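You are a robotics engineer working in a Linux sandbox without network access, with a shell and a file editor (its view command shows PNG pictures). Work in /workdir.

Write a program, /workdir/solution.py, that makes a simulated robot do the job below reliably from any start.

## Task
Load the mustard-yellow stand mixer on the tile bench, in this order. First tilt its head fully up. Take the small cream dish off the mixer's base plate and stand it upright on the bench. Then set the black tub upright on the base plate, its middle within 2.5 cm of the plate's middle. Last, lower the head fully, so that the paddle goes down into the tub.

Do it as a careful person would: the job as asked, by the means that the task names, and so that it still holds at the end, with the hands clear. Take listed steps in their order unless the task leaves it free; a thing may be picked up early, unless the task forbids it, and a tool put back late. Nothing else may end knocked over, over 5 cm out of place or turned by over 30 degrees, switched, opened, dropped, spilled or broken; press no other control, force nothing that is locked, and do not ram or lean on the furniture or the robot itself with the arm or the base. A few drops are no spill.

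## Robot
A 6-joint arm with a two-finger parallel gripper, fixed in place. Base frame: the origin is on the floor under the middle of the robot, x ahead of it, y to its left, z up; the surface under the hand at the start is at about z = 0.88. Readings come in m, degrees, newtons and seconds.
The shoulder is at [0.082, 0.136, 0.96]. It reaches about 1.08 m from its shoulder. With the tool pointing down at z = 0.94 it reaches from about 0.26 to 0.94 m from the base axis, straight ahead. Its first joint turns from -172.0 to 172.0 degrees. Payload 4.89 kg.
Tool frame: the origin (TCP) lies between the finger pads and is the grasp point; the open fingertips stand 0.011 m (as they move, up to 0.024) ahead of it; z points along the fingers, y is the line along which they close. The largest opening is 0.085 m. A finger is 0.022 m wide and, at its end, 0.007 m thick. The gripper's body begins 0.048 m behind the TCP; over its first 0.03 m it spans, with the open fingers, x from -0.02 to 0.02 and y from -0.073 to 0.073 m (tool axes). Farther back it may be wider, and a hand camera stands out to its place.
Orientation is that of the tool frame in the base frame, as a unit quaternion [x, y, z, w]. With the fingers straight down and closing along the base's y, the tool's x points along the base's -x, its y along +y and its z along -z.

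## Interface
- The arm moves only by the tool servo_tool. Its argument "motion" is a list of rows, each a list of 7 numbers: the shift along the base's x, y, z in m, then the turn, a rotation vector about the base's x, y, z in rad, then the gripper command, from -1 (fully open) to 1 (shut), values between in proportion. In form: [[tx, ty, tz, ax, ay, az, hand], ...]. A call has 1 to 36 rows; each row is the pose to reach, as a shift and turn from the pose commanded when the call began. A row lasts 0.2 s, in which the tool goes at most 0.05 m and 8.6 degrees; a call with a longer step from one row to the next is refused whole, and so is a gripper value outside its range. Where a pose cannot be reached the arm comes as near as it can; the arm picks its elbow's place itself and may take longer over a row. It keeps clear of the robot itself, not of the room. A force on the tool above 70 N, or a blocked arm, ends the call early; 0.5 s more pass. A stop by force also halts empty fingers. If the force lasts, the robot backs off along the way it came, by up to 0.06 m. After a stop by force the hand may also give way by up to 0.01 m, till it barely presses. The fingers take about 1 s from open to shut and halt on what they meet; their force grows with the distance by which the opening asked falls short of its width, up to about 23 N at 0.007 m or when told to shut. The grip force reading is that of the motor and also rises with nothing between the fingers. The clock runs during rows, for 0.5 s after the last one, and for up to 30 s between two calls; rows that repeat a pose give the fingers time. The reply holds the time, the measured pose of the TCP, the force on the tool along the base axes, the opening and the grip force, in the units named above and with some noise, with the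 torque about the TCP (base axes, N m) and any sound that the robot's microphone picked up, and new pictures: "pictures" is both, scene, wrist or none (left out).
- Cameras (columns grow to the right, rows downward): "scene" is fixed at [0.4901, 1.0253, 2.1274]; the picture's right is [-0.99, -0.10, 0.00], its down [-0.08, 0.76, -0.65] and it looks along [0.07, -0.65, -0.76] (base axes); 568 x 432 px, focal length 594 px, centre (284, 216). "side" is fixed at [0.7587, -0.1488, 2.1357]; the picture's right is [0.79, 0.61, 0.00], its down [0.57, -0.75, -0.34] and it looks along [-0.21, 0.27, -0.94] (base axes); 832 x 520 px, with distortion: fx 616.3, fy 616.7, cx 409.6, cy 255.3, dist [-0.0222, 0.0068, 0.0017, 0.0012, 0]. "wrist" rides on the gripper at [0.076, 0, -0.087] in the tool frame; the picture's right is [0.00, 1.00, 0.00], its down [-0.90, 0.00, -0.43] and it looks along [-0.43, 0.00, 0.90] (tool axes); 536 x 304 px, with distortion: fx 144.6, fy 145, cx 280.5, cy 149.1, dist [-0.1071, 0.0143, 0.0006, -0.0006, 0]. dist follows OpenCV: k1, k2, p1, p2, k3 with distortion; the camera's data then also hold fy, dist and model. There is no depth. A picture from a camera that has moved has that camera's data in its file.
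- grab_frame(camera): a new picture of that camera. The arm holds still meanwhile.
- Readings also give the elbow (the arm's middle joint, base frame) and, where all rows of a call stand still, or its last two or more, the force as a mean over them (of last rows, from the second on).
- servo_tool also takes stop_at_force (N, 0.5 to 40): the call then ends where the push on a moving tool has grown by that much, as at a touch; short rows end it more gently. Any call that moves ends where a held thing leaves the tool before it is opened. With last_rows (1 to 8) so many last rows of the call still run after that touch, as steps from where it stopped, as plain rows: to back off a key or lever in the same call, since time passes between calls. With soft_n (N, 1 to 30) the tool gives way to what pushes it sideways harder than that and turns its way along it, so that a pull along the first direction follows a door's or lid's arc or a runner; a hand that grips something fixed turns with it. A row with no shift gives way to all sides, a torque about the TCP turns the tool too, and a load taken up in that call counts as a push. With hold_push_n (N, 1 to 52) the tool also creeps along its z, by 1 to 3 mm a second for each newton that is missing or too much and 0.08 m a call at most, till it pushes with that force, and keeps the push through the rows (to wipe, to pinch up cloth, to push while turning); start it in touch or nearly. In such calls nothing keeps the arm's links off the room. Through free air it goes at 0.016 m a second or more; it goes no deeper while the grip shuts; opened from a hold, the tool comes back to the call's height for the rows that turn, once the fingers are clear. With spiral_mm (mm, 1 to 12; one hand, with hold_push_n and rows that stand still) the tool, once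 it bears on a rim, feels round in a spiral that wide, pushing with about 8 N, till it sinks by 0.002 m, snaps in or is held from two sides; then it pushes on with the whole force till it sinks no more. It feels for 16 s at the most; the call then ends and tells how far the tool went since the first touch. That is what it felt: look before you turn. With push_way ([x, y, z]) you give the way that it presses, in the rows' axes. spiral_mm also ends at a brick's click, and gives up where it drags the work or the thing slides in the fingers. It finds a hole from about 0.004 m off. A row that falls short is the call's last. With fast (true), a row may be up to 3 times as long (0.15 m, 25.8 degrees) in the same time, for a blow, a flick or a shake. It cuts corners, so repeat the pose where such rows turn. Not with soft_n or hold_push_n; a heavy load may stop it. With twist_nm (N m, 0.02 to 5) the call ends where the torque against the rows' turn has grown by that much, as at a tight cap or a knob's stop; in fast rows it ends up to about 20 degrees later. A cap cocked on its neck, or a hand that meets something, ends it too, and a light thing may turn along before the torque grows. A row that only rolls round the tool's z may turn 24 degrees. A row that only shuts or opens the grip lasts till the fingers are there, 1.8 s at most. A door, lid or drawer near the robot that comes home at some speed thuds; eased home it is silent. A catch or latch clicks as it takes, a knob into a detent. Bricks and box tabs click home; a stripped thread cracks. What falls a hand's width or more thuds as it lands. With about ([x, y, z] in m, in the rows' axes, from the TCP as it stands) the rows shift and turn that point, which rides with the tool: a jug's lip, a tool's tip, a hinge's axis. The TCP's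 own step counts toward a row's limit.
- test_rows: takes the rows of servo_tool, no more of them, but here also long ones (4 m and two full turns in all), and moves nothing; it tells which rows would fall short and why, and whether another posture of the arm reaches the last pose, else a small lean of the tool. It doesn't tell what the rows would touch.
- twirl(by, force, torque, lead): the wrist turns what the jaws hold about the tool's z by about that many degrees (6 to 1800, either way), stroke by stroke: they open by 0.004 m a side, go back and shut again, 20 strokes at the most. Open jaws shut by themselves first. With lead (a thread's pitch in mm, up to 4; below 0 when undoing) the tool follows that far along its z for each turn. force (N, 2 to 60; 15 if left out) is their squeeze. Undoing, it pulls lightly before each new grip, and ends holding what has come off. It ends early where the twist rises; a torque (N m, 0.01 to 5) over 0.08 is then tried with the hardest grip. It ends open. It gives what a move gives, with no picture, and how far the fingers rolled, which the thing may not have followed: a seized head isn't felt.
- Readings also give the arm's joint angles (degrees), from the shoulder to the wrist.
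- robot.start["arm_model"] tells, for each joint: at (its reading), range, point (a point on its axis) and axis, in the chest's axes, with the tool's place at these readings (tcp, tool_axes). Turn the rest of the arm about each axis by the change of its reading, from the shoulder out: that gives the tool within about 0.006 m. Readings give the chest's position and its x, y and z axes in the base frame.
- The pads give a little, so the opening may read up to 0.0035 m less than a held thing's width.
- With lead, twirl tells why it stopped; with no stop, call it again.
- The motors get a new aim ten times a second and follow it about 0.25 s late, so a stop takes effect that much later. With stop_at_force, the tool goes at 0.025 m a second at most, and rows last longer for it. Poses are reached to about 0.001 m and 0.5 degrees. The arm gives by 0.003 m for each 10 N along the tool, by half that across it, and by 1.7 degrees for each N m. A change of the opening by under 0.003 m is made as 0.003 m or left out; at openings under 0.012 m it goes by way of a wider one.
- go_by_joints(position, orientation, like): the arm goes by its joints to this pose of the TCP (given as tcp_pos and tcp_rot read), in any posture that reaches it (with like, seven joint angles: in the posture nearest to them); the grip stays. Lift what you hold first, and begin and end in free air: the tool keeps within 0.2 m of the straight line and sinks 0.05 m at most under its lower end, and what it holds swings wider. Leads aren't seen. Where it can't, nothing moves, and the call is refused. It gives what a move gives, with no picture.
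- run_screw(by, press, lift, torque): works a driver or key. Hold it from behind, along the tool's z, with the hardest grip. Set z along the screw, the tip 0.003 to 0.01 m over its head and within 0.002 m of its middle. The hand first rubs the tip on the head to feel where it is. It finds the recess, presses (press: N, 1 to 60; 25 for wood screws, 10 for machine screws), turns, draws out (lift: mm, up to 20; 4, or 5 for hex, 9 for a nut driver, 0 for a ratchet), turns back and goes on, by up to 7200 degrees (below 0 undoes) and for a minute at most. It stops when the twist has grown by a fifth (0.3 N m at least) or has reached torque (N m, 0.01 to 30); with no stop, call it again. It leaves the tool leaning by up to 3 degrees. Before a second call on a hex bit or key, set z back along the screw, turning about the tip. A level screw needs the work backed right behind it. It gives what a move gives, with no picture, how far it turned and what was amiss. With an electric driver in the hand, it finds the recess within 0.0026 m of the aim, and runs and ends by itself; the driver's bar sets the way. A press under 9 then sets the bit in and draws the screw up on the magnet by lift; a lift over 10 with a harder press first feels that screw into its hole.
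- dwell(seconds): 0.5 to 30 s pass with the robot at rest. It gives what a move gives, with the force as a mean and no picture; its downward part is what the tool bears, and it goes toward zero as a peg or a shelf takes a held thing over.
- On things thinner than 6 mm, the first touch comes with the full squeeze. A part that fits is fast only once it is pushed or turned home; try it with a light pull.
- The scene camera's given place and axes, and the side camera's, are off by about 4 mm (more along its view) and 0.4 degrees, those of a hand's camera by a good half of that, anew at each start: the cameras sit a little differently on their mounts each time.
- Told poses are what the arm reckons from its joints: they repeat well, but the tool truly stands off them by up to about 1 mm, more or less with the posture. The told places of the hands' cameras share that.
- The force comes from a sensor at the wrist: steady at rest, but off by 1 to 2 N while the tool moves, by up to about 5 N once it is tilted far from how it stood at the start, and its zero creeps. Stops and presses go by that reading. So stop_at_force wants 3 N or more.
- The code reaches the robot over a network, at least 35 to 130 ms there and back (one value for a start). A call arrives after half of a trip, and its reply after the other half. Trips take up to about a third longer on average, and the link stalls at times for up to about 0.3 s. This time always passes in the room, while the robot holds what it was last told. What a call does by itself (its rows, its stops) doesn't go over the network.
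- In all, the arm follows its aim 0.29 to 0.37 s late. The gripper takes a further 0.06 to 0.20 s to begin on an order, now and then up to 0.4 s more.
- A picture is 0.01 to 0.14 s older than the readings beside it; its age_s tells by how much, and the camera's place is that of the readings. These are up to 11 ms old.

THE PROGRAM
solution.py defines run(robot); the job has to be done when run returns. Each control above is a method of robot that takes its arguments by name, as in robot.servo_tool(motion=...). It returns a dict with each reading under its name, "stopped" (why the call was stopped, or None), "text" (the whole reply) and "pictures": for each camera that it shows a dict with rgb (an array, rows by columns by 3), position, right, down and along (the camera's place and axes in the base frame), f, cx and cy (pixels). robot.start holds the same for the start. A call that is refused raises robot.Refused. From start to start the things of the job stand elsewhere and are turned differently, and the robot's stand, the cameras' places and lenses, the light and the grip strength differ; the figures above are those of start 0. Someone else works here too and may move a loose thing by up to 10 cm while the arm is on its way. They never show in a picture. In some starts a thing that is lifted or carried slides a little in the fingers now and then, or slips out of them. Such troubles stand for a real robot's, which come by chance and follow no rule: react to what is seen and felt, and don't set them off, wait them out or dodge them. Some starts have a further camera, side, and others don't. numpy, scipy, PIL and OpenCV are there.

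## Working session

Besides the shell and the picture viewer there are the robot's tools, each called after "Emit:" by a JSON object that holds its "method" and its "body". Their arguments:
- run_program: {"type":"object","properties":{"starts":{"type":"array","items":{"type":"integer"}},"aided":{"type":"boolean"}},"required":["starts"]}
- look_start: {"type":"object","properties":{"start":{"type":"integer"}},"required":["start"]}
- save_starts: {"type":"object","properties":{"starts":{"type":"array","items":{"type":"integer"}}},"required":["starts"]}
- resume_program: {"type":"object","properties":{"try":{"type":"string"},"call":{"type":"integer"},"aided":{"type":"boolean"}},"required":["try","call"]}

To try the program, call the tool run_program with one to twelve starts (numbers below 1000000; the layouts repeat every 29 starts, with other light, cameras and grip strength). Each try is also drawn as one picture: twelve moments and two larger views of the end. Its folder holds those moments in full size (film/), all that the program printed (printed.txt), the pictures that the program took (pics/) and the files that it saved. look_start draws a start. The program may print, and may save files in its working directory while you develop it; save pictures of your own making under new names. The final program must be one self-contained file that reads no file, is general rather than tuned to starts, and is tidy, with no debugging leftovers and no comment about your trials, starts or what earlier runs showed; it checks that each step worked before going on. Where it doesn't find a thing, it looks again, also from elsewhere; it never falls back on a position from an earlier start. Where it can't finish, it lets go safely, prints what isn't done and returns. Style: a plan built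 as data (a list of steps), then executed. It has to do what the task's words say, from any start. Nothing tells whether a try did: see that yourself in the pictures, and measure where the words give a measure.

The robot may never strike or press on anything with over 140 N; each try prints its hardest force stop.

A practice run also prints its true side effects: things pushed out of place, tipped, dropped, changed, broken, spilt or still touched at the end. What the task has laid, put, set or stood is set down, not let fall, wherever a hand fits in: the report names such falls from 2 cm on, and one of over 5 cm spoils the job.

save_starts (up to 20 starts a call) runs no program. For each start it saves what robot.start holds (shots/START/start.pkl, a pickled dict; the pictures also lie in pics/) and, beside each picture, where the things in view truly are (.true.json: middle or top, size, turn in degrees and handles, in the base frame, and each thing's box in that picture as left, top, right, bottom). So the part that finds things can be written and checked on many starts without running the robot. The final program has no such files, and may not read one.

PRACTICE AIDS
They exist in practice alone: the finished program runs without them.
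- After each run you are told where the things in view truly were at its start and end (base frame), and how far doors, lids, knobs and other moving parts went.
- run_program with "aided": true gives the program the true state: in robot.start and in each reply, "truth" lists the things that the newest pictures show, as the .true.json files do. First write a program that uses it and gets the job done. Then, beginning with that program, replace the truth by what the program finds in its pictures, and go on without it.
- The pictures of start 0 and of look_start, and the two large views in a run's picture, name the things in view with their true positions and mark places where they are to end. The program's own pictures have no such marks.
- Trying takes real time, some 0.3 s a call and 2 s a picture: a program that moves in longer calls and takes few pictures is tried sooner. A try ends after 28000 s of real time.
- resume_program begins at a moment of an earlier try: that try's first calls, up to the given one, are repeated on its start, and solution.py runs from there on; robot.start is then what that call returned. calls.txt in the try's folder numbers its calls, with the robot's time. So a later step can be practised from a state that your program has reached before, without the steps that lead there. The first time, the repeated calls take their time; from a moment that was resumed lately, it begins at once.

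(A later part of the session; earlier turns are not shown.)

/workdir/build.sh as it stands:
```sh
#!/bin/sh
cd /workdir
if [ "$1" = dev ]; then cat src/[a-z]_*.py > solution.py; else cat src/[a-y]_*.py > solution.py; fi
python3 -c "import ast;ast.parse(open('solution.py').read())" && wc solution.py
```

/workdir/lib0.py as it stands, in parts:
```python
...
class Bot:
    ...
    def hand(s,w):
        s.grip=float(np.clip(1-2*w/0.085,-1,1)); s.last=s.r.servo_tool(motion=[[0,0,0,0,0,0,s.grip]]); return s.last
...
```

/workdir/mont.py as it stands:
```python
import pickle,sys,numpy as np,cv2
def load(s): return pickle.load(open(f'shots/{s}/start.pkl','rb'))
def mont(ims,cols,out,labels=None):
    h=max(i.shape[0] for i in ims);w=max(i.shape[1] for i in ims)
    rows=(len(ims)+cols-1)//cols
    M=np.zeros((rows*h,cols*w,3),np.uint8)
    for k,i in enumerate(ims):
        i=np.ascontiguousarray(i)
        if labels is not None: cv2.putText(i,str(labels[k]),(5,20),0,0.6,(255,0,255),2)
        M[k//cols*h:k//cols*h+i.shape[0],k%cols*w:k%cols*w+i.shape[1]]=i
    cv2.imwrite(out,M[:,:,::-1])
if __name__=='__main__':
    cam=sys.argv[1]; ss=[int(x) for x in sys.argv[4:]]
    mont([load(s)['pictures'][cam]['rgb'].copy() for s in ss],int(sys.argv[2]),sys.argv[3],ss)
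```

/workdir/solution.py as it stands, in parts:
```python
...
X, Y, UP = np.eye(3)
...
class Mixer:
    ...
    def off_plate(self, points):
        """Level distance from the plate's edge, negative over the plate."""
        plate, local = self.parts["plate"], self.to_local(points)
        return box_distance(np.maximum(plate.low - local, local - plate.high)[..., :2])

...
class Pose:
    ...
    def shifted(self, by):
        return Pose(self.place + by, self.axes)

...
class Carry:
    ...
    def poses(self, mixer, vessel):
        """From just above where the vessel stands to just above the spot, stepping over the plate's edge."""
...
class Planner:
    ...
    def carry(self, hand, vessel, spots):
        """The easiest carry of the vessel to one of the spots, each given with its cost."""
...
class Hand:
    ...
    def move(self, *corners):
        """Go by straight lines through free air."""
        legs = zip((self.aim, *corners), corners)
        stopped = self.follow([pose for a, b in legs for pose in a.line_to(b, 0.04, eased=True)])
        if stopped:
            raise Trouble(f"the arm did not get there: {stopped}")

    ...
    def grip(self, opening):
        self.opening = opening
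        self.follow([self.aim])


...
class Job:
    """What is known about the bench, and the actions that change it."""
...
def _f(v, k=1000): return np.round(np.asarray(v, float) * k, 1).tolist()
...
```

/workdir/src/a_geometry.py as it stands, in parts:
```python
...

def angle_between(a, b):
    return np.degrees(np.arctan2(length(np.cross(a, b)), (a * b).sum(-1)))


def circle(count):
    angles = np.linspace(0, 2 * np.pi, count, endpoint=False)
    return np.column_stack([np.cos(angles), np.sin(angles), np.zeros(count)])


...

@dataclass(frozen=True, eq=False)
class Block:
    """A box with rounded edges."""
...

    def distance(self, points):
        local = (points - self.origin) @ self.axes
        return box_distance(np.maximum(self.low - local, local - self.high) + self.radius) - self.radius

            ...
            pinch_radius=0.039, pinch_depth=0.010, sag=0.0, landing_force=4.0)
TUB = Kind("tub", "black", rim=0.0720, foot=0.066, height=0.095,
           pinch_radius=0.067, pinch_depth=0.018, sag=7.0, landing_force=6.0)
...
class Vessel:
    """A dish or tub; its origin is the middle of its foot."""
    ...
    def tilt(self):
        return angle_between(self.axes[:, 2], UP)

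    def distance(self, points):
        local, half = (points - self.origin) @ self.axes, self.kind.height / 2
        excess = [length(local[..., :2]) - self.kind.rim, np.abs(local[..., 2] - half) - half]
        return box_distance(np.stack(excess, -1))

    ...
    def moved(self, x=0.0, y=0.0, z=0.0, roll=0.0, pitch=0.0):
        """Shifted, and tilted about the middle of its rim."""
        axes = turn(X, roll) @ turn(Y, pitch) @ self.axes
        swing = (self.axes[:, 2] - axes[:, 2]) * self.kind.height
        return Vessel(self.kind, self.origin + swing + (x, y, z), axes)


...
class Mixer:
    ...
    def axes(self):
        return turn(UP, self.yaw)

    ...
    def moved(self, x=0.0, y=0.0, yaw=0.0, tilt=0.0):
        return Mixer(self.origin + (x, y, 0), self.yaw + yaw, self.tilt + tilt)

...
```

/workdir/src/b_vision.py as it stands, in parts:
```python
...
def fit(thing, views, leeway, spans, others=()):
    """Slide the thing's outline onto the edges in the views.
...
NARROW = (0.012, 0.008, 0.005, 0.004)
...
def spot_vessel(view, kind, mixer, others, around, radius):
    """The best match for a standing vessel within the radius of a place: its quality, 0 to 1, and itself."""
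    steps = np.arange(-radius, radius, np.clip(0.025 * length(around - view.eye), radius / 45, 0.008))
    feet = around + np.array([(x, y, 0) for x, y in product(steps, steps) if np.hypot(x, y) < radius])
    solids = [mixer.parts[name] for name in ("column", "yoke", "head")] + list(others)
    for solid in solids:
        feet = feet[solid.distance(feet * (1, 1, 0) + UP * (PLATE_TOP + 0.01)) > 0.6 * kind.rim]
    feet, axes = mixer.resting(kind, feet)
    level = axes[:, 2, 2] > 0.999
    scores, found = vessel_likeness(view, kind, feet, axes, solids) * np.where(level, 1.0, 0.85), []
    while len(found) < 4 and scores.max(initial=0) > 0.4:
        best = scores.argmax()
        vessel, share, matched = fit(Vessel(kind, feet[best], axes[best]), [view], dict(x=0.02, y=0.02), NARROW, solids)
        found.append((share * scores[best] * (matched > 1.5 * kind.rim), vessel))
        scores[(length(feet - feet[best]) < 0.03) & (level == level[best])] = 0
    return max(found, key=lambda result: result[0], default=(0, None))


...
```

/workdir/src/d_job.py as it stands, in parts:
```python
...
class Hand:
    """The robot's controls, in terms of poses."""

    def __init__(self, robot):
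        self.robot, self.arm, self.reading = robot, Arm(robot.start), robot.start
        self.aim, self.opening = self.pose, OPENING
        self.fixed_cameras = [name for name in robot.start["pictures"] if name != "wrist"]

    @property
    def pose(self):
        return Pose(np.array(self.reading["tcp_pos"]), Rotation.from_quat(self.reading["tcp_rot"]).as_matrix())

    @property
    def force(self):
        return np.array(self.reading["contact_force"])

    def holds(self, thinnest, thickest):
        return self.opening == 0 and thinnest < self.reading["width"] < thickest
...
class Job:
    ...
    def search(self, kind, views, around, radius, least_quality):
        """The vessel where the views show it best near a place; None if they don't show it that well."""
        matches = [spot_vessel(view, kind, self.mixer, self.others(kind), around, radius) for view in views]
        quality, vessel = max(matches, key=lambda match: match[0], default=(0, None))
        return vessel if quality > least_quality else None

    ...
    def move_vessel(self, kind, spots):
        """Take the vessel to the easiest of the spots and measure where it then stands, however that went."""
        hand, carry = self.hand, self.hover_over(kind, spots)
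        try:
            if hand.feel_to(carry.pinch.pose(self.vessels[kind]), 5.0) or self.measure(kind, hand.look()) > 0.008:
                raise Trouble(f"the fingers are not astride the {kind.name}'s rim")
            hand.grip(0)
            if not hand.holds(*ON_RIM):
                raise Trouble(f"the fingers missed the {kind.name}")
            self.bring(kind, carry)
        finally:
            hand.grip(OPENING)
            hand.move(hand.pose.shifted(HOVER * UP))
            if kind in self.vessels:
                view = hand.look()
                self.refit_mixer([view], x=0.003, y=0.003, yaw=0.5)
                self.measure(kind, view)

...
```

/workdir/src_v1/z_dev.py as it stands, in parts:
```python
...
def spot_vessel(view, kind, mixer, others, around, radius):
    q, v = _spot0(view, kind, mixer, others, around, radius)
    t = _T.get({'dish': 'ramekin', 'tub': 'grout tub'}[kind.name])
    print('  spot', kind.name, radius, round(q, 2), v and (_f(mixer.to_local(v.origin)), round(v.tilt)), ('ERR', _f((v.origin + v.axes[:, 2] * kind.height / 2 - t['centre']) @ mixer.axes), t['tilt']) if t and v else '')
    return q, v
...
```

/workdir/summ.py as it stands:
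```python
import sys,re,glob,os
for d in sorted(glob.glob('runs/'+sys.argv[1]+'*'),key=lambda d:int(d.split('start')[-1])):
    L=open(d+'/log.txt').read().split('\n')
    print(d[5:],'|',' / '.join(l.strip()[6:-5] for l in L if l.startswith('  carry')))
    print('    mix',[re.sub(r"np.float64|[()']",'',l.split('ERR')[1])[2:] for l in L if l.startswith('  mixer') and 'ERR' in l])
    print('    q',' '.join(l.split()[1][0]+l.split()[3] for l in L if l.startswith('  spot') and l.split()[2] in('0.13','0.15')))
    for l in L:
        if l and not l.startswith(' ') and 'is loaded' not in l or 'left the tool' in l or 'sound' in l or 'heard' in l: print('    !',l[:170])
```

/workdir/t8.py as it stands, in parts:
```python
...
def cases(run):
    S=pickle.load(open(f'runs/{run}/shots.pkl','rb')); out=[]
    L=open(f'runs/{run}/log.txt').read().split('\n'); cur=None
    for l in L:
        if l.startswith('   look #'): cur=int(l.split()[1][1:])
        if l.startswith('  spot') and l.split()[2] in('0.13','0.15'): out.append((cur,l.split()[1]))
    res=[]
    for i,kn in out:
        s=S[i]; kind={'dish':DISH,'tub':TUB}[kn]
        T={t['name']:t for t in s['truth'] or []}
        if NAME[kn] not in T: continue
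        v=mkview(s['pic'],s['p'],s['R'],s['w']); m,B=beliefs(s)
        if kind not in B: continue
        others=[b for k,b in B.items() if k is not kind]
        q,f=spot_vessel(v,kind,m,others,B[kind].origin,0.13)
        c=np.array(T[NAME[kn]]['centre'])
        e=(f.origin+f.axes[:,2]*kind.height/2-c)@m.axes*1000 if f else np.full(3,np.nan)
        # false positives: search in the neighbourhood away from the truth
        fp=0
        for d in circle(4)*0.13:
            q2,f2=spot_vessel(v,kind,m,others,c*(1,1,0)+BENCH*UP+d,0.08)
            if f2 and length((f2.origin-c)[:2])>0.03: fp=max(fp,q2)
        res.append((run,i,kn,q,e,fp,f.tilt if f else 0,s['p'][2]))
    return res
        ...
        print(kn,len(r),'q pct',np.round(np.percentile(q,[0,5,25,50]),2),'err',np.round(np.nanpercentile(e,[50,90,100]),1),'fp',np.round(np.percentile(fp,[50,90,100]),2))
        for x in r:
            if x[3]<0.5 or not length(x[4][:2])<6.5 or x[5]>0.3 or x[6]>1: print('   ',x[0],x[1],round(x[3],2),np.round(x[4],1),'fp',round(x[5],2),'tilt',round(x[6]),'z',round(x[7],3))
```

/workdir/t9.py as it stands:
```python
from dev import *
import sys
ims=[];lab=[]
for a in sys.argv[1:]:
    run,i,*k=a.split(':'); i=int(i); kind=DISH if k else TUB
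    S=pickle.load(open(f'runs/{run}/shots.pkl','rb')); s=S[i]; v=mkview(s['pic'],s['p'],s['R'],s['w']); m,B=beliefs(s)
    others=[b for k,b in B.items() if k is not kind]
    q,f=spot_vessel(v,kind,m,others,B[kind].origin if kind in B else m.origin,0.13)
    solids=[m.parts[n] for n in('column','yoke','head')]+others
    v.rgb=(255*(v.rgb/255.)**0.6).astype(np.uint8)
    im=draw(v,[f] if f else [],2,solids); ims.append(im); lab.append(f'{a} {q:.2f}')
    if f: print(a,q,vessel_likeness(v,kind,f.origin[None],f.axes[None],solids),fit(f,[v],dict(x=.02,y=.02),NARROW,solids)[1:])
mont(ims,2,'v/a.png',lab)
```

```bash
cd /workdir && python3 summ.py 009; grep -n "spot\|look #\|Trying\|carry\| 5.0 p" runs/009_start119/log.txt | cut -c1-170 | sed -n 34,75p
```

```text
009_start117 | 45 34 -1 -> 45 [60.0, -200.0, 880.0] 0.02 0 / 90 34 -1 -> 45 [-9.0, -0.0, 900.0] 0.02 0
    mix ['[1.0, 3.4], -0.11, 0.0', '[-1.7, 2.0], 0.02, 0.03', '[1.6, 4.9], 0.47, 0.0', '[1.2, 2.6], 0.45, 0.0', '[2.2, 2.0], 0.3, 0.0', '[-1.6, 1.4], 0.14, -0.02', '[0.9, 2.7], -0.09, 0.03']
    q d0.63 t0 d0.53 d0.96 t0.66 d0 t0.58 t0.57 t0.62 d0.63 t0.7 d0.3
009_start119 | 45 34 -1 -> 45 [70.0, -200.0, 880.0] 0.02 0 / 60 34 -1 -> 45 [-9.0, 0.0, 900.0] 0.02 -0.05 / 60 34 -1 -> 45 [-9.0, 0.0, 900.0] 0.02 -0.05 / 60 34 -1 -> 45 [-9.0, 0.0, 900.0] 0.02 -0.05 / 60 34 -1 -> 45 [-9.0, -0.0, 900.0] 0.02 -0.05 / 60 34 -1 -> 45 [-9.0, 0.0, 900.0] 0.02 -0.05 / 60 34 -1 -> 45 [-9.0, -0.0, 900.0] 0.02 -0.05 / 45 34 -1 -> 45 [-9.0, 0.0, 900.0] 0.02 0
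    mix ['[-2.2, 4.7], -0.27, 0.05', '[-3.5, 5.5], -0.67, 0.14', '[1.7, 3.3], -0.29, 0.0', '[-1.6, 6.1], -0.03, 0.0', '[-1.7, 0.3], -0.22, 0.0', '[-1.5, -0.2], -0.2, 0.0', '[-1.1, -0.1], -0.21, 0.0', '[-1.2, 0.4], -0.21, 0.0', '[-0.4, 0.3], -0.32, 0.0', '[-0.0, 0.4], -0.36, 0.0', '[-3.6, 5.0], -0.58, 0.16', '[-2.7, 4.1], -0.19, -0.08']
    q d0.63 t0.47 d0.58 d0.6 t0.52 d0 t0.53 d0.0 t0.52 t0.49 t0.49 d0 t0.52 t0.5 t0.48 d0.0 t0.51 t0.48 t0.52 d0.0 t0.54 t0.46 t0.48 d0.0 t0.52 t0.51 t0.54 d0 t0.53 t0.35 t0.6 d0.68 t0.75 d0.6
    ! Trying to set the tub on the plate: the fingers are not astride the tub's rim
    ! Trying to set the tub on the plate: the fingers are not astride the tub's rim
    ! Trying to set the tub on the plate: the fingers are not astride the tub's rim
    ! Trying to set the tub on the plate: the fingers are not astride the tub's rim
009_start123 | 90 34 1 -> 90 [-190.0, 140.0, 880.0] 0.02 0 / 90 34 -1 -> 45 [-9.0, -0.0, 900.0] 0.02 0
    mix ['[2.0, 2.3], -0.2, -0.47', '[0.8, 2.8], -0.58, -0.96', '[-0.3, -0.1], 0.18, 0.0', '[-0.4, 0.6], -0.07, 0.0', '[-1.3, 2.2], -0.23, 0.0', '[0.9, 2.6], -0.55, -0.72', '[2.3, 1.6], -0.24, -0.4']
    q d0.82 t0.43 d0.72 d0.7 t0.93 d0.8 t0.9 t0.68 t0.61 d0 t0.71 d0.58
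009_start125 | 60 34 -1 -> 60 [80.0, -200.0, 880.0] 0.02 0 / 75 34 -1 -> 45 [-9.0, 0.0, 900.0] 0.02 0
    mix ['[1.6, -0.2], -0.13, -0.44', '[-0.1, -0.2], -0.45, -0.44', '[-0.5, -2.0], 0.18, 0.0', '[-0.5, -2.0], 0.18, 0.0', '[-1.8, 0.2], 0.05, 0.0', '[0.9, -0.6], -0.22, -0.53', '[2.3, -1.1], -0.29, -0.36']
    q d0.92 t0.42 d0.74 d0.98 t0.85 d0.89 t0.9 t0.66 t0.61 d0.72 t0.66 d0.32
009_start126 | 45 34 -1 -> 45 [60.0, -200.0, 880.0] 0.02 0 / 60 34 -1 -> 45 [-9.0, 0.0, 900.0] 0.02 0
    mix ['[1.5, 1.5], -0.27, -0.23', '[0.3, 2.1], -0.64, -0.42', '[1.5, 0.1], 0.07, 0.0', '[3.4, 1.7], 0.05, 0.0', '[2.0, 1.8], -0.08, 0.0', '[0.2, 2.1], -0.7, -0.35', '[1.7, 0.7], -0.36, -0.11']
    q d0.94 t0.0 d0.62 d0.87 t0.8 d0.88 t0.88 t0.76 t0.59 d0.73 t0.71 d0.46
009_start129 | 45 34 -1 -> 45 [70.0, -200.0, 880.0] 0.02 0 / 75 34 -1 -> 45 [-9.0, -0.0, 900.0] 0.02 0
    mix ['[2.1, -1.1], -0.43, -0.01', '[-0.4, -1.3], -0.25, 0.16', '[-0.4, -2.9], 0.6, 0.0', '[-0.4, -2.9], 0.6, 0.0', '[-0.8, -3.4], 0.24, 0.0', '[0.3, -1.6], -0.2, -0.12', '[1.9, -1.5], -0.35, 0.05']
    q d0.99 t0.31 d0.72 d1.0 t0.92 d0.42 t0.94 t0.65 t0.7 d0.82 t0.71 d0.42
009_start131 | 90 34 1 -> 60 [80.0, -200.0, 880.0] 0.02 0 / 60 34 -1 -> 45 [-9.0, 0.0, 900.0] 0.02 0
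    mix ['[1.6, 1.7], -0.36, -0.04', '[-0.8, 0.7], -0.22, 0.02', '[0.4, 2.0], 0.6, 0.0', '[1.9, 2.1], 0.63, 0.0', '[-0.1, -0.4], 0.29, 0.0', '[0.1, -0.3], 0.07, 0.0', '[1.3, 0.2], -0.12, -0.01']
    q d0.78 t0.46 d0.68 d1.0 t0.82 d0.56 t0.8 t0.69 t0.6 d0.65 t0.72 d0.51
009_start140 | 90 34 1 -> 105 [-160.0, -170.0, 880.0] 0.02 0 / 60 34 -1 -> 45 [-9.0, 0.0, 900.0] 0.02 0
    mix ['[3.8, 0.8], 0.07, -0.1', '[4.1, 0.4], -0.09, -0.09', '[-0.2, 2.5], 0.78, 0.0', '[-3.8, -0.1], 0.7, 0.0', '[-0.6, -0.7], 0.41, 0.0', '[4.7, 0.1], 0.06, -0.09', '[3.5, 0.9], 0.07, 0.01']
    q d0.77 t0.4 d0.82 d0.96 t0.77 d0 t0.84 t0.59 t0.64 d0 t0.71 d0.79
78:  carry 60 34 -1 -> 45 [-9.0, 0.0, 900.0] 0.02 -0.05 0.2s
81:   look #15 wrist
82:  spot tub 0.13 0.53 ([-184.9, 170.5, 880.0], 0) ('ERR', [1.6, 1.7, -0.5], 0)
83:  spot dish 0.13 0.0 ([181.2, -228.4, 880.0], 0) ('ERR', [105.5, -27.4, 0.0], 0)
84:   t104.3 n17 5.0 p [-127.8, 137.1, 956.5] err 1.1 F [0.4, -0.8, 0.9] w 0.0403 0.1 q [25, 22, 0, 107, 158, 71, 150] 
85:   look #16 wrist
86:  spot tub 0.13 0.52 ([-192.2, 175.6, 880.0], 0) ('ERR', [-5.7, 6.8, -0.5], 0)
89:   look #17 wrist
91:  spot tub 0.13 0.49 ([-185.2, 176.1, 880.0], 0) ('ERR', [1.7, 2.1, -0.5], 0)
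92:Trying to set the tub on the plate: the fingers are not astride the tub's rim
93:  carry 60 34 -1 -> 45 [-9.0, 0.0, 900.0] 0.02 -0.05 0.2s
96:   look #18 wrist
97:  spot tub 0.13 0.49 ([-185.4, 176.1, 880.0], 0) ('ERR', [1.6, 2.1, -0.5], 0)
98:  spot dish 0.13 0 None 
99:   t112.9 n17 5.0 p [-127.6, 143.1, 956.8] err 0.6 F [0.5, -0.8, 1.4] w 0.0403 0.0 q [25, 22, 0, 107, 158, 71, 150] 
100:   look #19 wrist
101:  spot tub 0.13 0.52 ([-192.9, 180.8, 880.0], 0) ('ERR', [-6.0, 6.8, -0.5], 0)
104:   look #20 wrist
106:  spot tub 0.13 0.5 ([-185.6, 176.8, 880.0], 0) ('ERR', [1.6, 2.2, -0.5], 0)
107:Trying to set the tub on the plate: the fingers are not astride the tub's rim
108:  carry 60 34 -1 -> 45 [-9.0, -0.0, 900.0] 0.02 -0.05 0.2s
111:   look #21 wrist
112:  spot tub 0.13 0.48 ([-185.9, 177.1, 880.0], 0) ('ERR', [1.2, 2.5, -0.5], 0)
113:  spot dish 0.13 0.0 ([125.6, -262.4, 880.0], 0) ('ERR', [49.5, -67.9, 0.0], 0)
114:   t121.4 n17 5.0 p [-128.2, 143.5, 956.6] err 0.5 F [0.4, -1.1, 0.2] w 0.0403 0.1 q [25, 22, 0, 107, 158, 71, 150] 
115:   look #22 wrist
116:  spot tub 0.13 0.51 ([-193.0, 181.8, 880.0], 0) ('ERR', [-5.9, 7.2, -0.5], 0)
119:   look #23 wrist
121:  spot tub 0.13 0.48 ([-186.8, 177.6, 880.0], 0) ('ERR', [0.7, 3.2, -0.5], 0)
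122:Trying to set the tub on the plate: the fingers are not astride the tub's rim
123:  carry 60 34 -1 -> 45 [-9.0, 0.0, 900.0] 0.02 -0.05 0.2s
126:   look #24 wrist
127:  spot tub 0.13 0.52 ([-185.9, 176.6, 880.0], 0) ('ERR', [1.6, 2.2, -0.5], 0)
128:  spot dish 0.13 0.0 ([181.0, -214.9, 880.0], 0) ('ERR', [105.2, -20.3, 0.0], 0)
129:   t129.9 n17 5.0 p [-128.7, 143.5, 957.2] err 1.0 F [0.8, 0.0, 0.8] w 0.0408 0.0 q [25, 22, 0, 107, 158, 71, 150] 
130:   look #25 wrist
131:  spot tub 0.13 0.54 ([-193.3, 181.4, 880.0], 0) ('ERR', [-5.8, 7.0, -0.5], 0)
134:   look #26 wrist
136:  spot tub 0.13 0.46 ([-186.9, 177.2, 880.0], 0) ('ERR', [0.5, 3.3, -0.5], 0)
137:Trying to set the tub on the plate: the fingers are not astride the tub's rim
138:  carry 60 34 -1 -> 45 [-9.0, -0.0, 900.0] 0.02 -0.05 0.2s
141:   look #27 wrist
```

```bash
cd /workdir && python3 t9.py 009_start119:15 009_start119:16 009_start119:17 009_start119:19; sed -n 84,92p runs/009_start119/log.txt | cut -c1-170; sed -n 141,165p runs/009_start119/log.txt | cut -c1-170; python3 - <<'EOF'
import pickle
S=pickle.load(open('/workdir/runs/009_start119/shots.pkl','rb'))
for i in (14,15,16,17,18,19,20): print(i,S[i]['t'],[ {k:t[k] for k in ('centre','size','tilt')} for t in S[i]['truth'] if t['name']=='grout tub'], S[i]['pic']['f'],S[i]['pic']['cx'],S[i]['pic']['cy'],S[i]['pic'].get('age_s'))
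EOF
```

```text
009_start119:15 0.5263422286849959 [0.89484317] (np.float32(0.5308903), np.float32(0.1805027))
009_start119:16 0.5206525371870043 [0.78790951] (np.float32(0.53774214), np.float32(0.1747662))
009_start119:17 0.49170344871808425 [0.90334943] (np.float32(0.51100296), np.float32(0.17118599))
009_start119:19 0.5221565719365913 [0.78333333] (np.float32(0.53507525), np.float32(0.17389946))
   t104.3 n17 5.0 p [-127.8, 137.1, 956.5] err 1.1 F [0.4, -0.8, 0.9] w 0.0403 0.1 q [25, 22, 0, 107, 158, 71, 150] 
   look #16 wrist
  spot tub 0.13 0.52 ([-192.2, 175.6, 880.0], 0) ('ERR', [-5.7, 6.8, -0.5], 0)
   t105.6 n1  p [-127.7, 137.1, 956.7] err 0.9 F [0.5, -0.8, 1.1] w 0.0403 0.1 q [25, 22, 0, 107, 158, 71, 150] 
   t107.0 n3  p [-128.4, 137.1, 1021.5] err 0.7 F [0.9, -0.5, 0.3] w 0.0408 0.1 q [25, 17, 0, 103, 148, 71, 150] 
   look #17 wrist
  mixer True [698.3, 330.3] -0.22 65.0 ('ERR', [-1.7, 0.3], np.float64(-0.22), 0.0)
  spot tub 0.13 0.49 ([-185.2, 176.1, 880.0], 0) ('ERR', [1.7, 2.1, -0.5], 0)
Trying to set the tub on the plate: the fingers are not astride the tub's rim
   look #27 wrist
  spot tub 0.13 0.48 ([-186.4, 176.8, 880.0], 0) ('ERR', [1.0, 2.8, -0.5], 0)
  spot dish 0.13 0.0 ([164.7, -288.5, 880.0], 0) ('ERR', [88.8, -93.4, 0.0], 0)
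   t138.5 n17 5.0 p [-128.7, 142.9, 957.0] err 0.5 F [1.3, -0.8, 1.2] w 0.0403 0.1 q [25, 22, 0, 107, 158, 71, 150] 
   look #28 wrist
  spot tub 0.13 0.52 ([-193.0, 180.8, 880.0], 0) ('ERR', [-5.6, 6.9, -0.5], 0)
   t140.5 n1  p [-128.6, 142.6, 957.5] err 0.8 F [1.1, -2.2, 2.2] w 0.0088 20.6 q [25, 22, 0, 107, 157, 71, 150] 
   t142.2 n5  p [-135.1, 148.1, 975.8] err 1.4 F [1.0, -1.2, -4.6] w 0.0073 20.8 q [24, 20, 0, 105, 151, 66, 152] 
   t155.8 n45 7.0 p [37.5, -47.3, 996.4] err 1.1 F [-0.2, -0.2, -3.2] w 0.0073 20.5 q [4, 24, 0, 95, 142, 64, 146] 
   t158.1 n21 6.0 p [38.6, -47.6, 983.4] err 38.4 F [0.3, -0.9, -2.7] w 0.006 20.3 q [3, 25, 0, 96, 144, 64, 146] stopped in row 8: the force on the tool changed by as mu
   t159.6 n1  p [37.4, -47.4, 982.8] err 1.4 F [0.9, -0.4, 0.2] w 0.04 0.0 q [3, 25, 0, 96, 144, 64, 146] 
   t160.9 n3  p [36.3, -46.9, 1047.9] err 1.2 F [0.9, -1.0, -0.3] w 0.04 0.0 q [3, 21, 0, 92, 136, 63, 146] 
   look #29 wrist
  mixer True [699.6, 330.3] -0.32 65.0 ('ERR', [-0.4, 0.3], np.float64(-0.32), 0.0)
  spot tub 0.13 0.51 ([-2.2, 11.6, 900.0], 0) ('ERR', [0.5, 5.0, -0.5], 0)
  carry 45 34 -1 -> 45 [-9.0, 0.0, 900.0] 0.02 0 0.2s
  route [[45.2, -35.7, 1042.0]] 0.0s
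   t162.8 n2  p [44.5, -35.8, 1041.5] err 0.9 F [0.5, -0.2, 0.7] w 0.04 0.0 q [6, 22, 0, 92, 142, 70, 147] 
   look #30 wrist
  spot tub 0.13 0.54 ([-2.7, 11.5, 900.0], 0) ('ERR', [-0.1, 4.9, -0.5], 0)
  spot dish 0.13 0 None 
   t167.2 n17 5.0 p [44.3, -35.8, 977.1] err 0.4 F [0.6, -0.1, 0.9] w 0.04 0.0 q [6, 26, 0, 97, 151, 70, 147] 
   look #31 wrist
  spot tub 0.13 0.53 ([-7.5, 13.8, 900.0], 0) ('ERR', [-4.9, 7.2, -0.5], 0)
   t169.0 n1  p [44.0, -36.2, 977.3] err 0.8 F [1.1, -1.3, 1.9] w 0.0099 19.1 q [6, 26, 0, 97, 151, 69, 147] 
14 98.5 [{'centre': [0.512, 0.505, 0.928], 'size': [0.148, 0.144, 0.095], 'tilt': 0}] 144.6 280.5 149.1 0.131
15 99.9 [{'centre': [0.512, 0.505, 0.928], 'size': [0.148, 0.144, 0.095], 'tilt': 0}] 144.6 280.5 149.1 0.132
16 104.3 [{'centre': [0.512, 0.505, 0.928], 'size': [0.148, 0.144, 0.095], 'tilt': 0}] 144.6 280.5 149.1 0.12
17 107.0 [{'centre': [0.512, 0.505, 0.928], 'size': [0.148, 0.144, 0.095], 'tilt': 0}] 144.6 280.5 149.1 0.114
18 108.5 [{'centre': [0.512, 0.505, 0.928], 'size': [0.148, 0.144, 0.095], 'tilt': 0}] 144.6 280.5 149.1 0.131
19 112.9 [{'centre': [0.512, 0.505, 0.928], 'size': [0.148, 0.144, 0.095], 'tilt': 0}] 144.6 280.5 149.1 0.12
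20 115.4 [{'centre': [0.512, 0.505, 0.928], 'size': [0.148, 0.144, 0.095], 'tilt': 0}] 144.6 280.5 149.1 0.132
```

View /workdir/v/a.png

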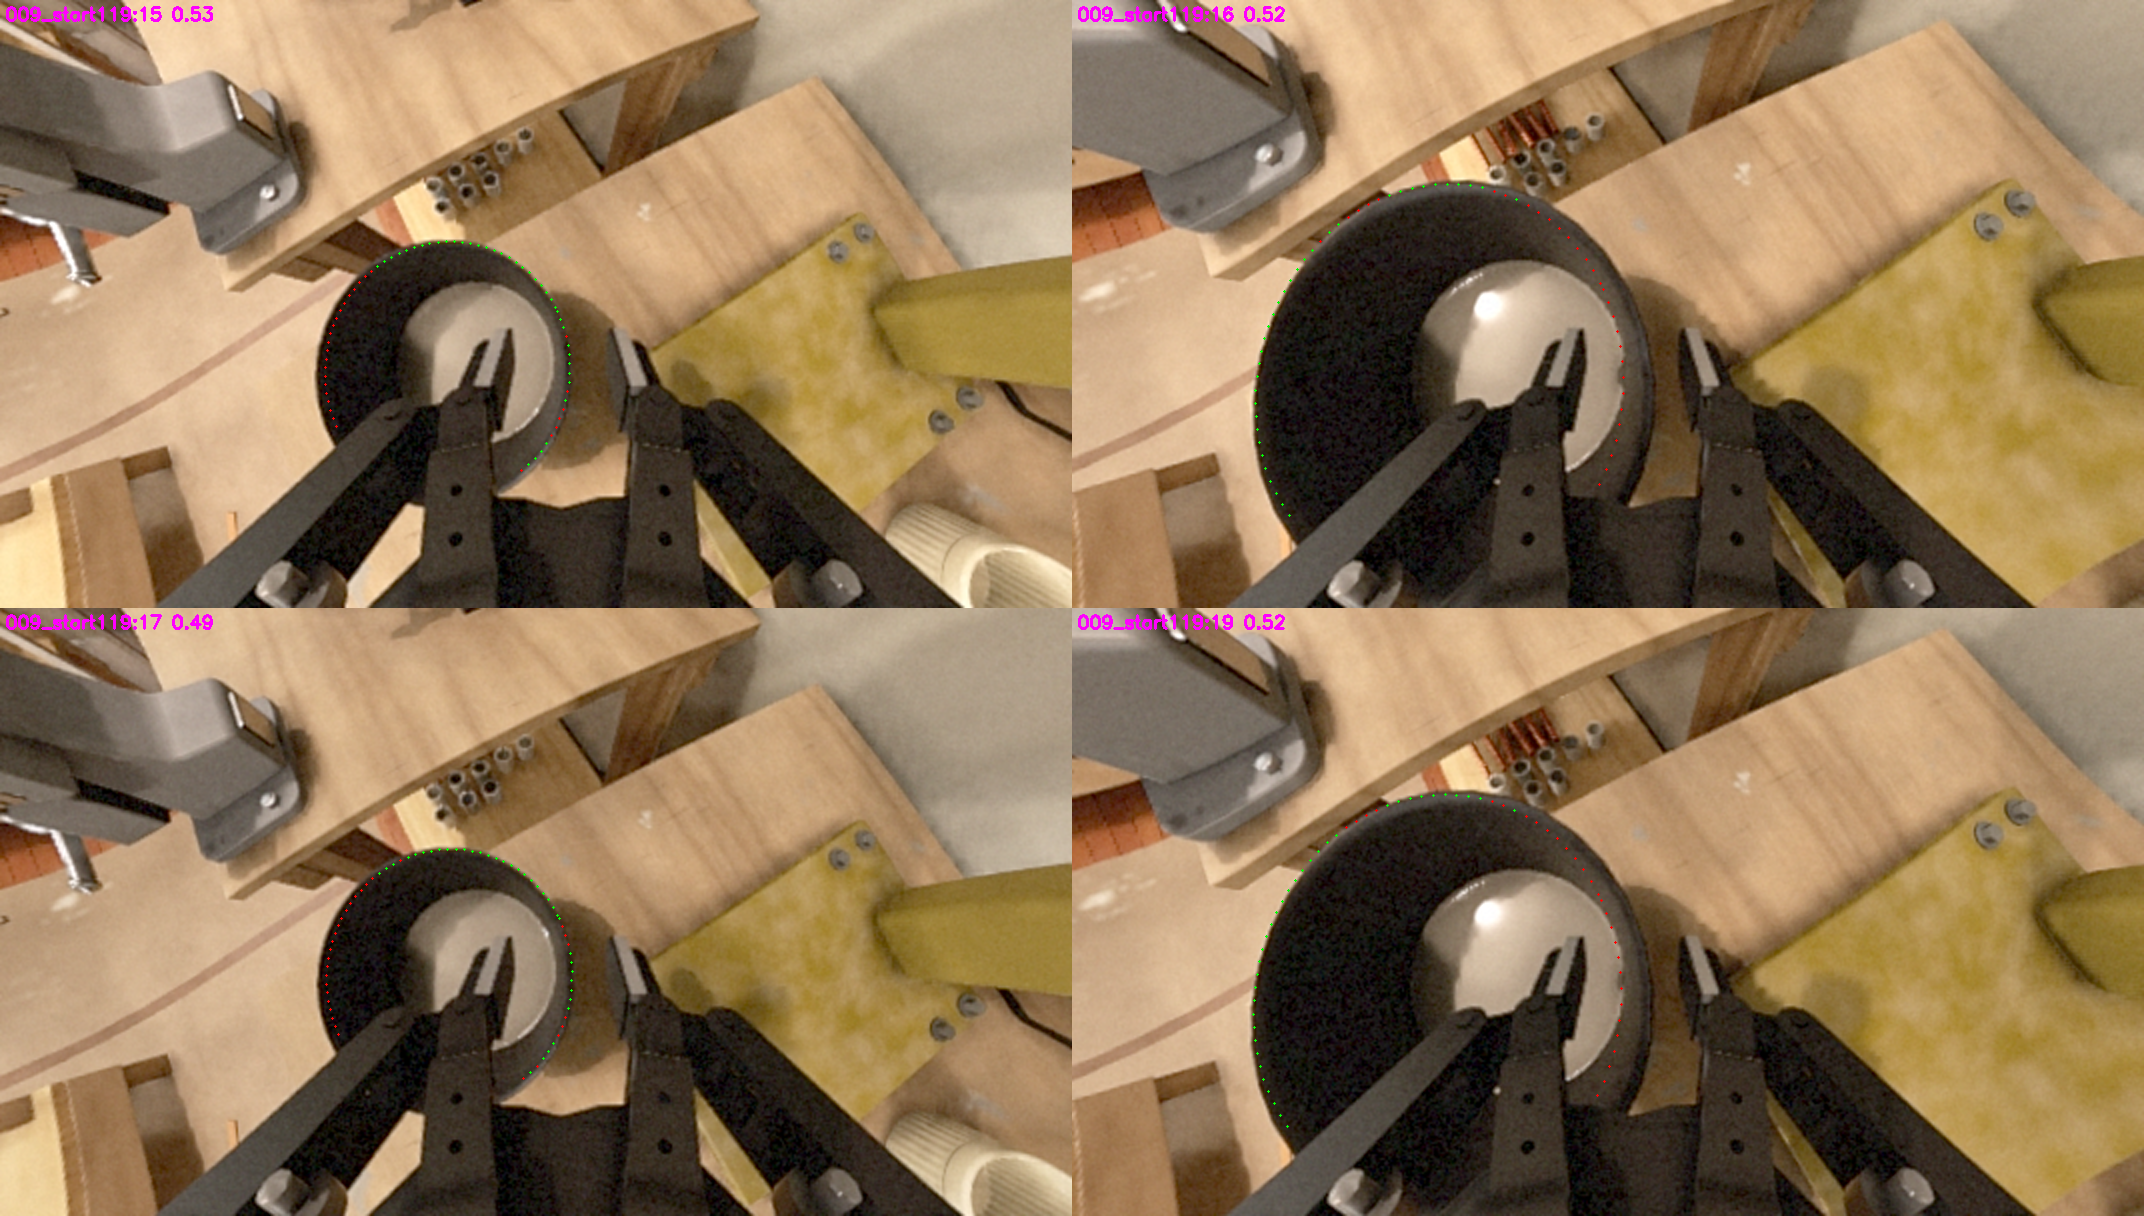

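```bash
cd /workdir && cp src/b_vision.py /tmp/b0.py; cp src/a_geometry.py /tmp/a0.py
sed -i 's/if l.startswith(.  spot.) and l.split()\[2\] in(.0.13.,.0.15.): out.append((cur,l.split()\[1\]))/if l.startswith("  spot") and l.split()[2] in("0.13","0.15") and (not out or out[-1][0]!=cur): out.append((cur,l.split()[1]))/; s/for d in circle(4)\*0.13:/for d in circle(4)[:int(os.environ.get("FP",0))]*0.13:/; s/Pool(8)/Pool(2)/' t8.py
sed -i "s/        for x in r:/        for x in r if os.environ.get('V') else []:/" t8.py
for cfg in "0.0720 0.0001" "0.0720 0.002" "0.0720 0.004" "0.0730 0.0001" "0.0730 0.002" "0.0730 0.004" "0.0740 0.002"; do set -- $cfg
sed "s/rim=0.0720/rim=$1/" /tmp/a0.py > src/a_geometry.py; sed "s/dict(x=0.02, y=0.02), NARROW/dict(x=0.02, y=0.02, z=$2), NARROW/" /tmp/b0.py > src/b_vision.py
echo "== $cfg"; OMP_NUM_THREADS=1 python3 t8.py; done; cp /tmp/a0.py src/a_geometry.py; cp /tmp/b0.py src/b_vision.py
```

```text
== 0.0720 0.0001
dish 73 q pct [0.53 0.59 0.69 0.76] err [1.8 3.6 6. ] fp [0. 0. 0.]
tub 135 q pct [0.35 0.48 0.58 0.66] err [2.7 6.1 9.5] fp [0. 0. 0.]
== 0.0720 0.002
dish 73 q pct [0.53 0.6  0.7  0.78] err [1.8 3.2 5.5] fp [0. 0. 0.]
tub 135 q pct [0.44 0.59 0.7  0.77] err [ 1.9  5.9 10.1] fp [0. 0. 0.]
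== 0.0720 0.004
dish 73 q pct [0.53 0.6  0.72 0.78] err [1.8 3.  4.9] fp [0. 0. 0.]
tub 135 q pct [0.44 0.59 0.72 0.78] err [ 1.8  6.4 10.6] fp [0. 0. 0.]
== 0.0730 0.0001
dish 73 q pct [0.53 0.59 0.69 0.76] err [1.8 3.6 6. ] fp [0. 0. 0.]
tub 135 q pct [0.49 0.53 0.59 0.7 ] err [2.5 5.9 9.4] fp [0. 0. 0.]
== 0.0730 0.002
dish 73 q pct [0.53 0.6  0.7  0.78] err [1.8 3.2 5.5] fp [0. 0. 0.]
tub 135 q pct [0.49 0.58 0.69 0.78] err [ 1.6  5.3 10.3] fp [0. 0. 0.]
== 0.0730 0.004
dish 73 q pct [0.53 0.6  0.72 0.78] err [1.8 3.  4.9] fp [0. 0. 0.]
tub 135 q pct [0.49 0.58 0.7  0.79] err [ 1.6  6.7 11.2] fp [0. 0. 0.]
== 0.0740 0.002
dish 73 q pct [0.53 0.6  0.7  0.78] err [1.8 3.2 5.5] fp [0. 0. 0.]
tub 135 q pct [0.48 0.53 0.67 0.77] err [ 1.8  5.6 10.6] fp [0. 0. 0.]
```

```bash
cd /workdir && sed -i 's/rim=0.0720, foot=0.066/rim=0.0730, foot=0.066/' src/a_geometry.py && python3 - <<'EOF'
s=open('src/b_vision.py').read()
a='''        vessel, share, matched = fit(Vessel(kind, feet[best], axes[best]), [view], dict(x=0.02, y=0.02), NARROW, solids)
        found.append((share * scores[best] * (matched > 1.5 * kind.rim), vessel))
'''
b='''        guess = Vessel(kind, feet[best], axes[best])
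        vessel, share, matched = fit(guess, [view], dict(x=0.02, y=0.02, z=0.002), NARROW, solids)
        quality = share * scores[best] * (matched > 1.5 * kind.rim)
        found.append((quality, vessel.moved(z=guess.origin[2] - vessel.origin[2])))
'''
assert a in s; open('src/b_vision.py','w').write(s.replace(a,b))
EOF
V=1 FP=4 OMP_NUM_THREADS=1 python3 t8.py; grep -n "roll\b\|pitch=" src/[a-y]*.py | head
```

```text
dish 73 q pct [0.53 0.6  0.7  0.78] err [1.8 3.2 5.5] fp [0.   0.15 0.23]
tub 135 q pct [0.49 0.58 0.69 0.78] err [ 1.6  5.3 10.3] fp [0.   0.16 0.29]
    006_start0 15 0.76 [ 9.  -5.  -0.5] fp 0.14 tilt 0 z 1.197
    007_start4 23 0.61 [ 6.3 -4.7 -0.5] fp 0.19 tilt 0 z 1.197
    007_start8 14 0.49 [-2.3  3.4 -0.5] fp 0 tilt 0 z 1.441
    008_start26 19 0.71 [ 7.7 -4.4 -0.5] fp 0.16 tilt 0 z 1.198
    008_start43 21 0.78 [ 6.5 -0.2 -0.5] fp 0 tilt 0 z 1.197
    008_start60 18 0.74 [ 7.8 -2.5 -0.5] fp 0.14 tilt 0 z 1.197
    009_start125 18 0.69 [ 5.7 -3.3 -0.5] fp 0.15 tilt 0 z 1.198
    009_start129 18 0.71 [ 5.8 -3.5 -0.5] fp 0.13 tilt 0 z 1.197
    009_start140 18 0.73 [ 7.9 -1.3 -0.5] fp 0 tilt 0 z 1.197
src/a_geometry.py:170:    def moved(self, x=0.0, y=0.0, z=0.0, roll=0.0, pitch=0.0):
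src/a_geometry.py:172:        axes = turn(X, roll) @ turn(Y, pitch) @ self.axes
src/a_geometry.py:314:        roll = np.arctan2((np.cross(back, tool_x) * tool_z).sum(-1), (back * tool_x).sum(-1))
src/a_geometry.py:315:        joints = np.degrees(np.stack([swing, lift, bend, nod, np.arccos((across * tool_z).sum(-1)), roll], -1))
src/b_vision.py:74:    return points, unit(np.roll(points, -1, 0) - np.roll(points, 1, 0))
```

```bash
cd /workdir && python3 - <<'EOF'
s=open('src/a_geometry.py').read()
a=s[s.index("    def moved(self, x=0.0, y=0.0, z=0.0, roll"):s.index("@dataclass(frozen=True, eq=False)\nclass Mixer")]
s=s.replace(a,'''    def moved(self, x=0.0, y=0.0, z=0.0):
        return replace(self, origin=self.origin + (x, y, z))


''')
a=s[s.index("    @property\n    def tilt(self):"):s.index("    def distance(self, points):\n        local, half")]
s=s.replace(a,'')
a=s[s.index("def angle_between"):s.index("def circle")]
s=s.replace(a,'')
open('src/a_geometry.py','w').write(s)
EOF
grep -n "angle_between\|\.tilt\b" src/[b-c]*.py | head -3; sed -i 's/round(v.tilt))/round(np.degrees(np.arccos(v.axes[2,2]))))/' src/z_dev.py; sed -i 's/f.tilt if f else 0/np.degrees(np.arccos(f.axes[2,2])) if f else 0/' t8.py
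sed -i 's/self.measure(kind, hand.look()) > 0.008/self.measure(kind, hand.look()) > 0.010/' src/d_job.py
cat > land.py <<'EOF'
import sys,re,glob
for d in sorted(glob.glob('runs/'+sys.argv[1]+'*')):
    L=open(d+'/log.txt').read().split('\n'); o=[]
    for i,l in enumerate(L):
        m=re.match(r'   t([\d.]+) n\d+ (4.0|6.0) p \[(.*?)\] err.* w ([\d.]+) ([\d.]+) q.*stopped',l)
        if m:
            z=float(m[3].split(',')[2]); nxt=next(x for x in L[i:] if x.startswith('  spot'))
            p=re.search(r'\(\[(.*?)\]',nxt); o.append(f"{'d' if m[2]=='4.0' else 'T'} z{z:.0f} w{float(m[4])*1000:.1f} g{float(m[5]):.0f}"+(' @'+','.join(p[1].split(', ')[:2]) if m[2]=='6.0' and p else ''))
    print(d[5:],' | '.join(o))
EOF
python3 land.py 00[789]
```

```text
007_start12 d z920 w9.3 g30 | T z978 w7.1 g30 @-2.6,1.0
007_start16 
007_start18 d z920 w9.2 g20 | T z984 w5.9 g19 @-0.8,10.3 | T z984 w7.3 g20 @-7.1,2.9
007_start20 d z921 w9.2 g24 | T z978 w6.8 g24 @-5.3,3.4
007_start4 d z921 w8.8 g23 | T z979 w7.1 g22 @-5.4,2.1
007_start8 d z920 w9.6 g45 | T z980 w8.5 g45 @-8.2,3.0
008_start16 d z919 w9.9 g37 | T z978 w6.4 g38 @-6.7,3.3 | d z919 w9.9 g38
008_start18 d z920 w9.2 g20 | T z984 w5.9 g20 @-0.7,9.2 | T z977 w7.3 g20 @-6.8,3.2
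008_start26 d z924 w10.0 g39 | T z978 w6.4 g38 @-3.9,0.6
008_start43 d z919 w9.5 g34 | T z979 w6.5 g35 @-0.2,6.6 | T z980 w8.8 g35 @-3.4,-0.1
008_start5 d z921 w8.6 g22 | T z980 w6.5 g22 @-3.2,-0.9
008_start60 d z921 w9.1 g22 | T z980 w6.8 g22 @-6.5,0.8
009_start117 d z920 w9.2 g31 | T z978 w7.2 g32 @-7.2,4.8
009_start119 d z920 w9.1 g21 | T z983 w6.0 g20 @-2.2,11.6 | T z978 w7.3 g21 @-9.4,6.0
009_start123 d z921 w9.2 g21 | T z978 w7.3 g21 @-8.0,0.3
009_start125 d z921 w9.1 g35 | T z979 w6.5 g35 @-7.6,-3.1
009_start126 d z919 w9.2 g27 | T z979 w6.4 g27 @-5.9,1.1
009_start129 d z921 w9.0 g38 | T z983 w6.6 g38 @-10.4,-3.2
009_start131 d z919 w9.6 g45 | T z978 w7.6 g44 @-3.8,6.0
009_start140 d z919 w9.2 g27 | T z978 w6.9 g27 @-9.3,-0.2
```

```bash
cd /workdir && cat > drop_shim.py <<'EOF'

_DROPPED = set()
_bring0 = Job.bring
def _bring(self, kind, carry):
    if kind in _DROPPED: return _bring0(self, kind, carry)
    _DROPPED.add(kind); hand = self.hand
    pick = int(round(self.hand.robot.start['tcp_pos'][1] * 100)) % 3
    d = kind.foot * (0.1, 0.45, 0.8)[pick]
    f0 = hand.follow
    def f(poses, **o):
        if o.get('stop_at_force') != 7.0: return f0(poses, **o)
        offs = [self.mixer.off_plate(p.place + carry.pinch.side * kind.pinch_radius * p.axes[:, 1]) for p in poses]
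        k = int(np.argmin(np.abs(np.array(offs) - d)))
        f0(poses[:k + 1], **o); hand.follow = f0
        print('DROP', kind.name, round(offs[k] * 1000))
        hand.grip(0.04); hand.move(hand.aim.shifted(0.03 * UP)); hand.grip(0); del hand.follow
        return 'dev drop'
    hand.follow = f
    return _bring0(self, kind, carry)
Job.bring = _bring
_sm0 = spot_mixer; _N = [0]
def spot_mixer(views, base):
    _N[0] += 1; m = _sm0(views, base); print('spot_mixer', _N[0], m and (_f(m.origin), round(m.yaw, 1)))
    return m if _N[0] > 4 else None
EOF
./build.sh dev && cat drop_shim.py >> solution.py && python3 -c "
from mont import load
print([(s,int(round(load(s)['tcp_pos'][1]*100))%3) for s in range(29)])"
```

```text
 1137  6739 56758 solution.py
[(0, 0), (1, 0), (2, 0), (3, 1), (4, 2), (5, 2), (6, 0), (7, 0), (8, 1), (9, 2), (10, 0), (11, 1), (12, 2), (13, 0), (14, 2), (15, 2), (16, 1), (17, 1), (18, 0), (19, 2), (20, 1), (21, 0), (22, 2), (23, 0), (24, 1), (25, 1), (26, 2), (27, 2), (28, 0)]
```

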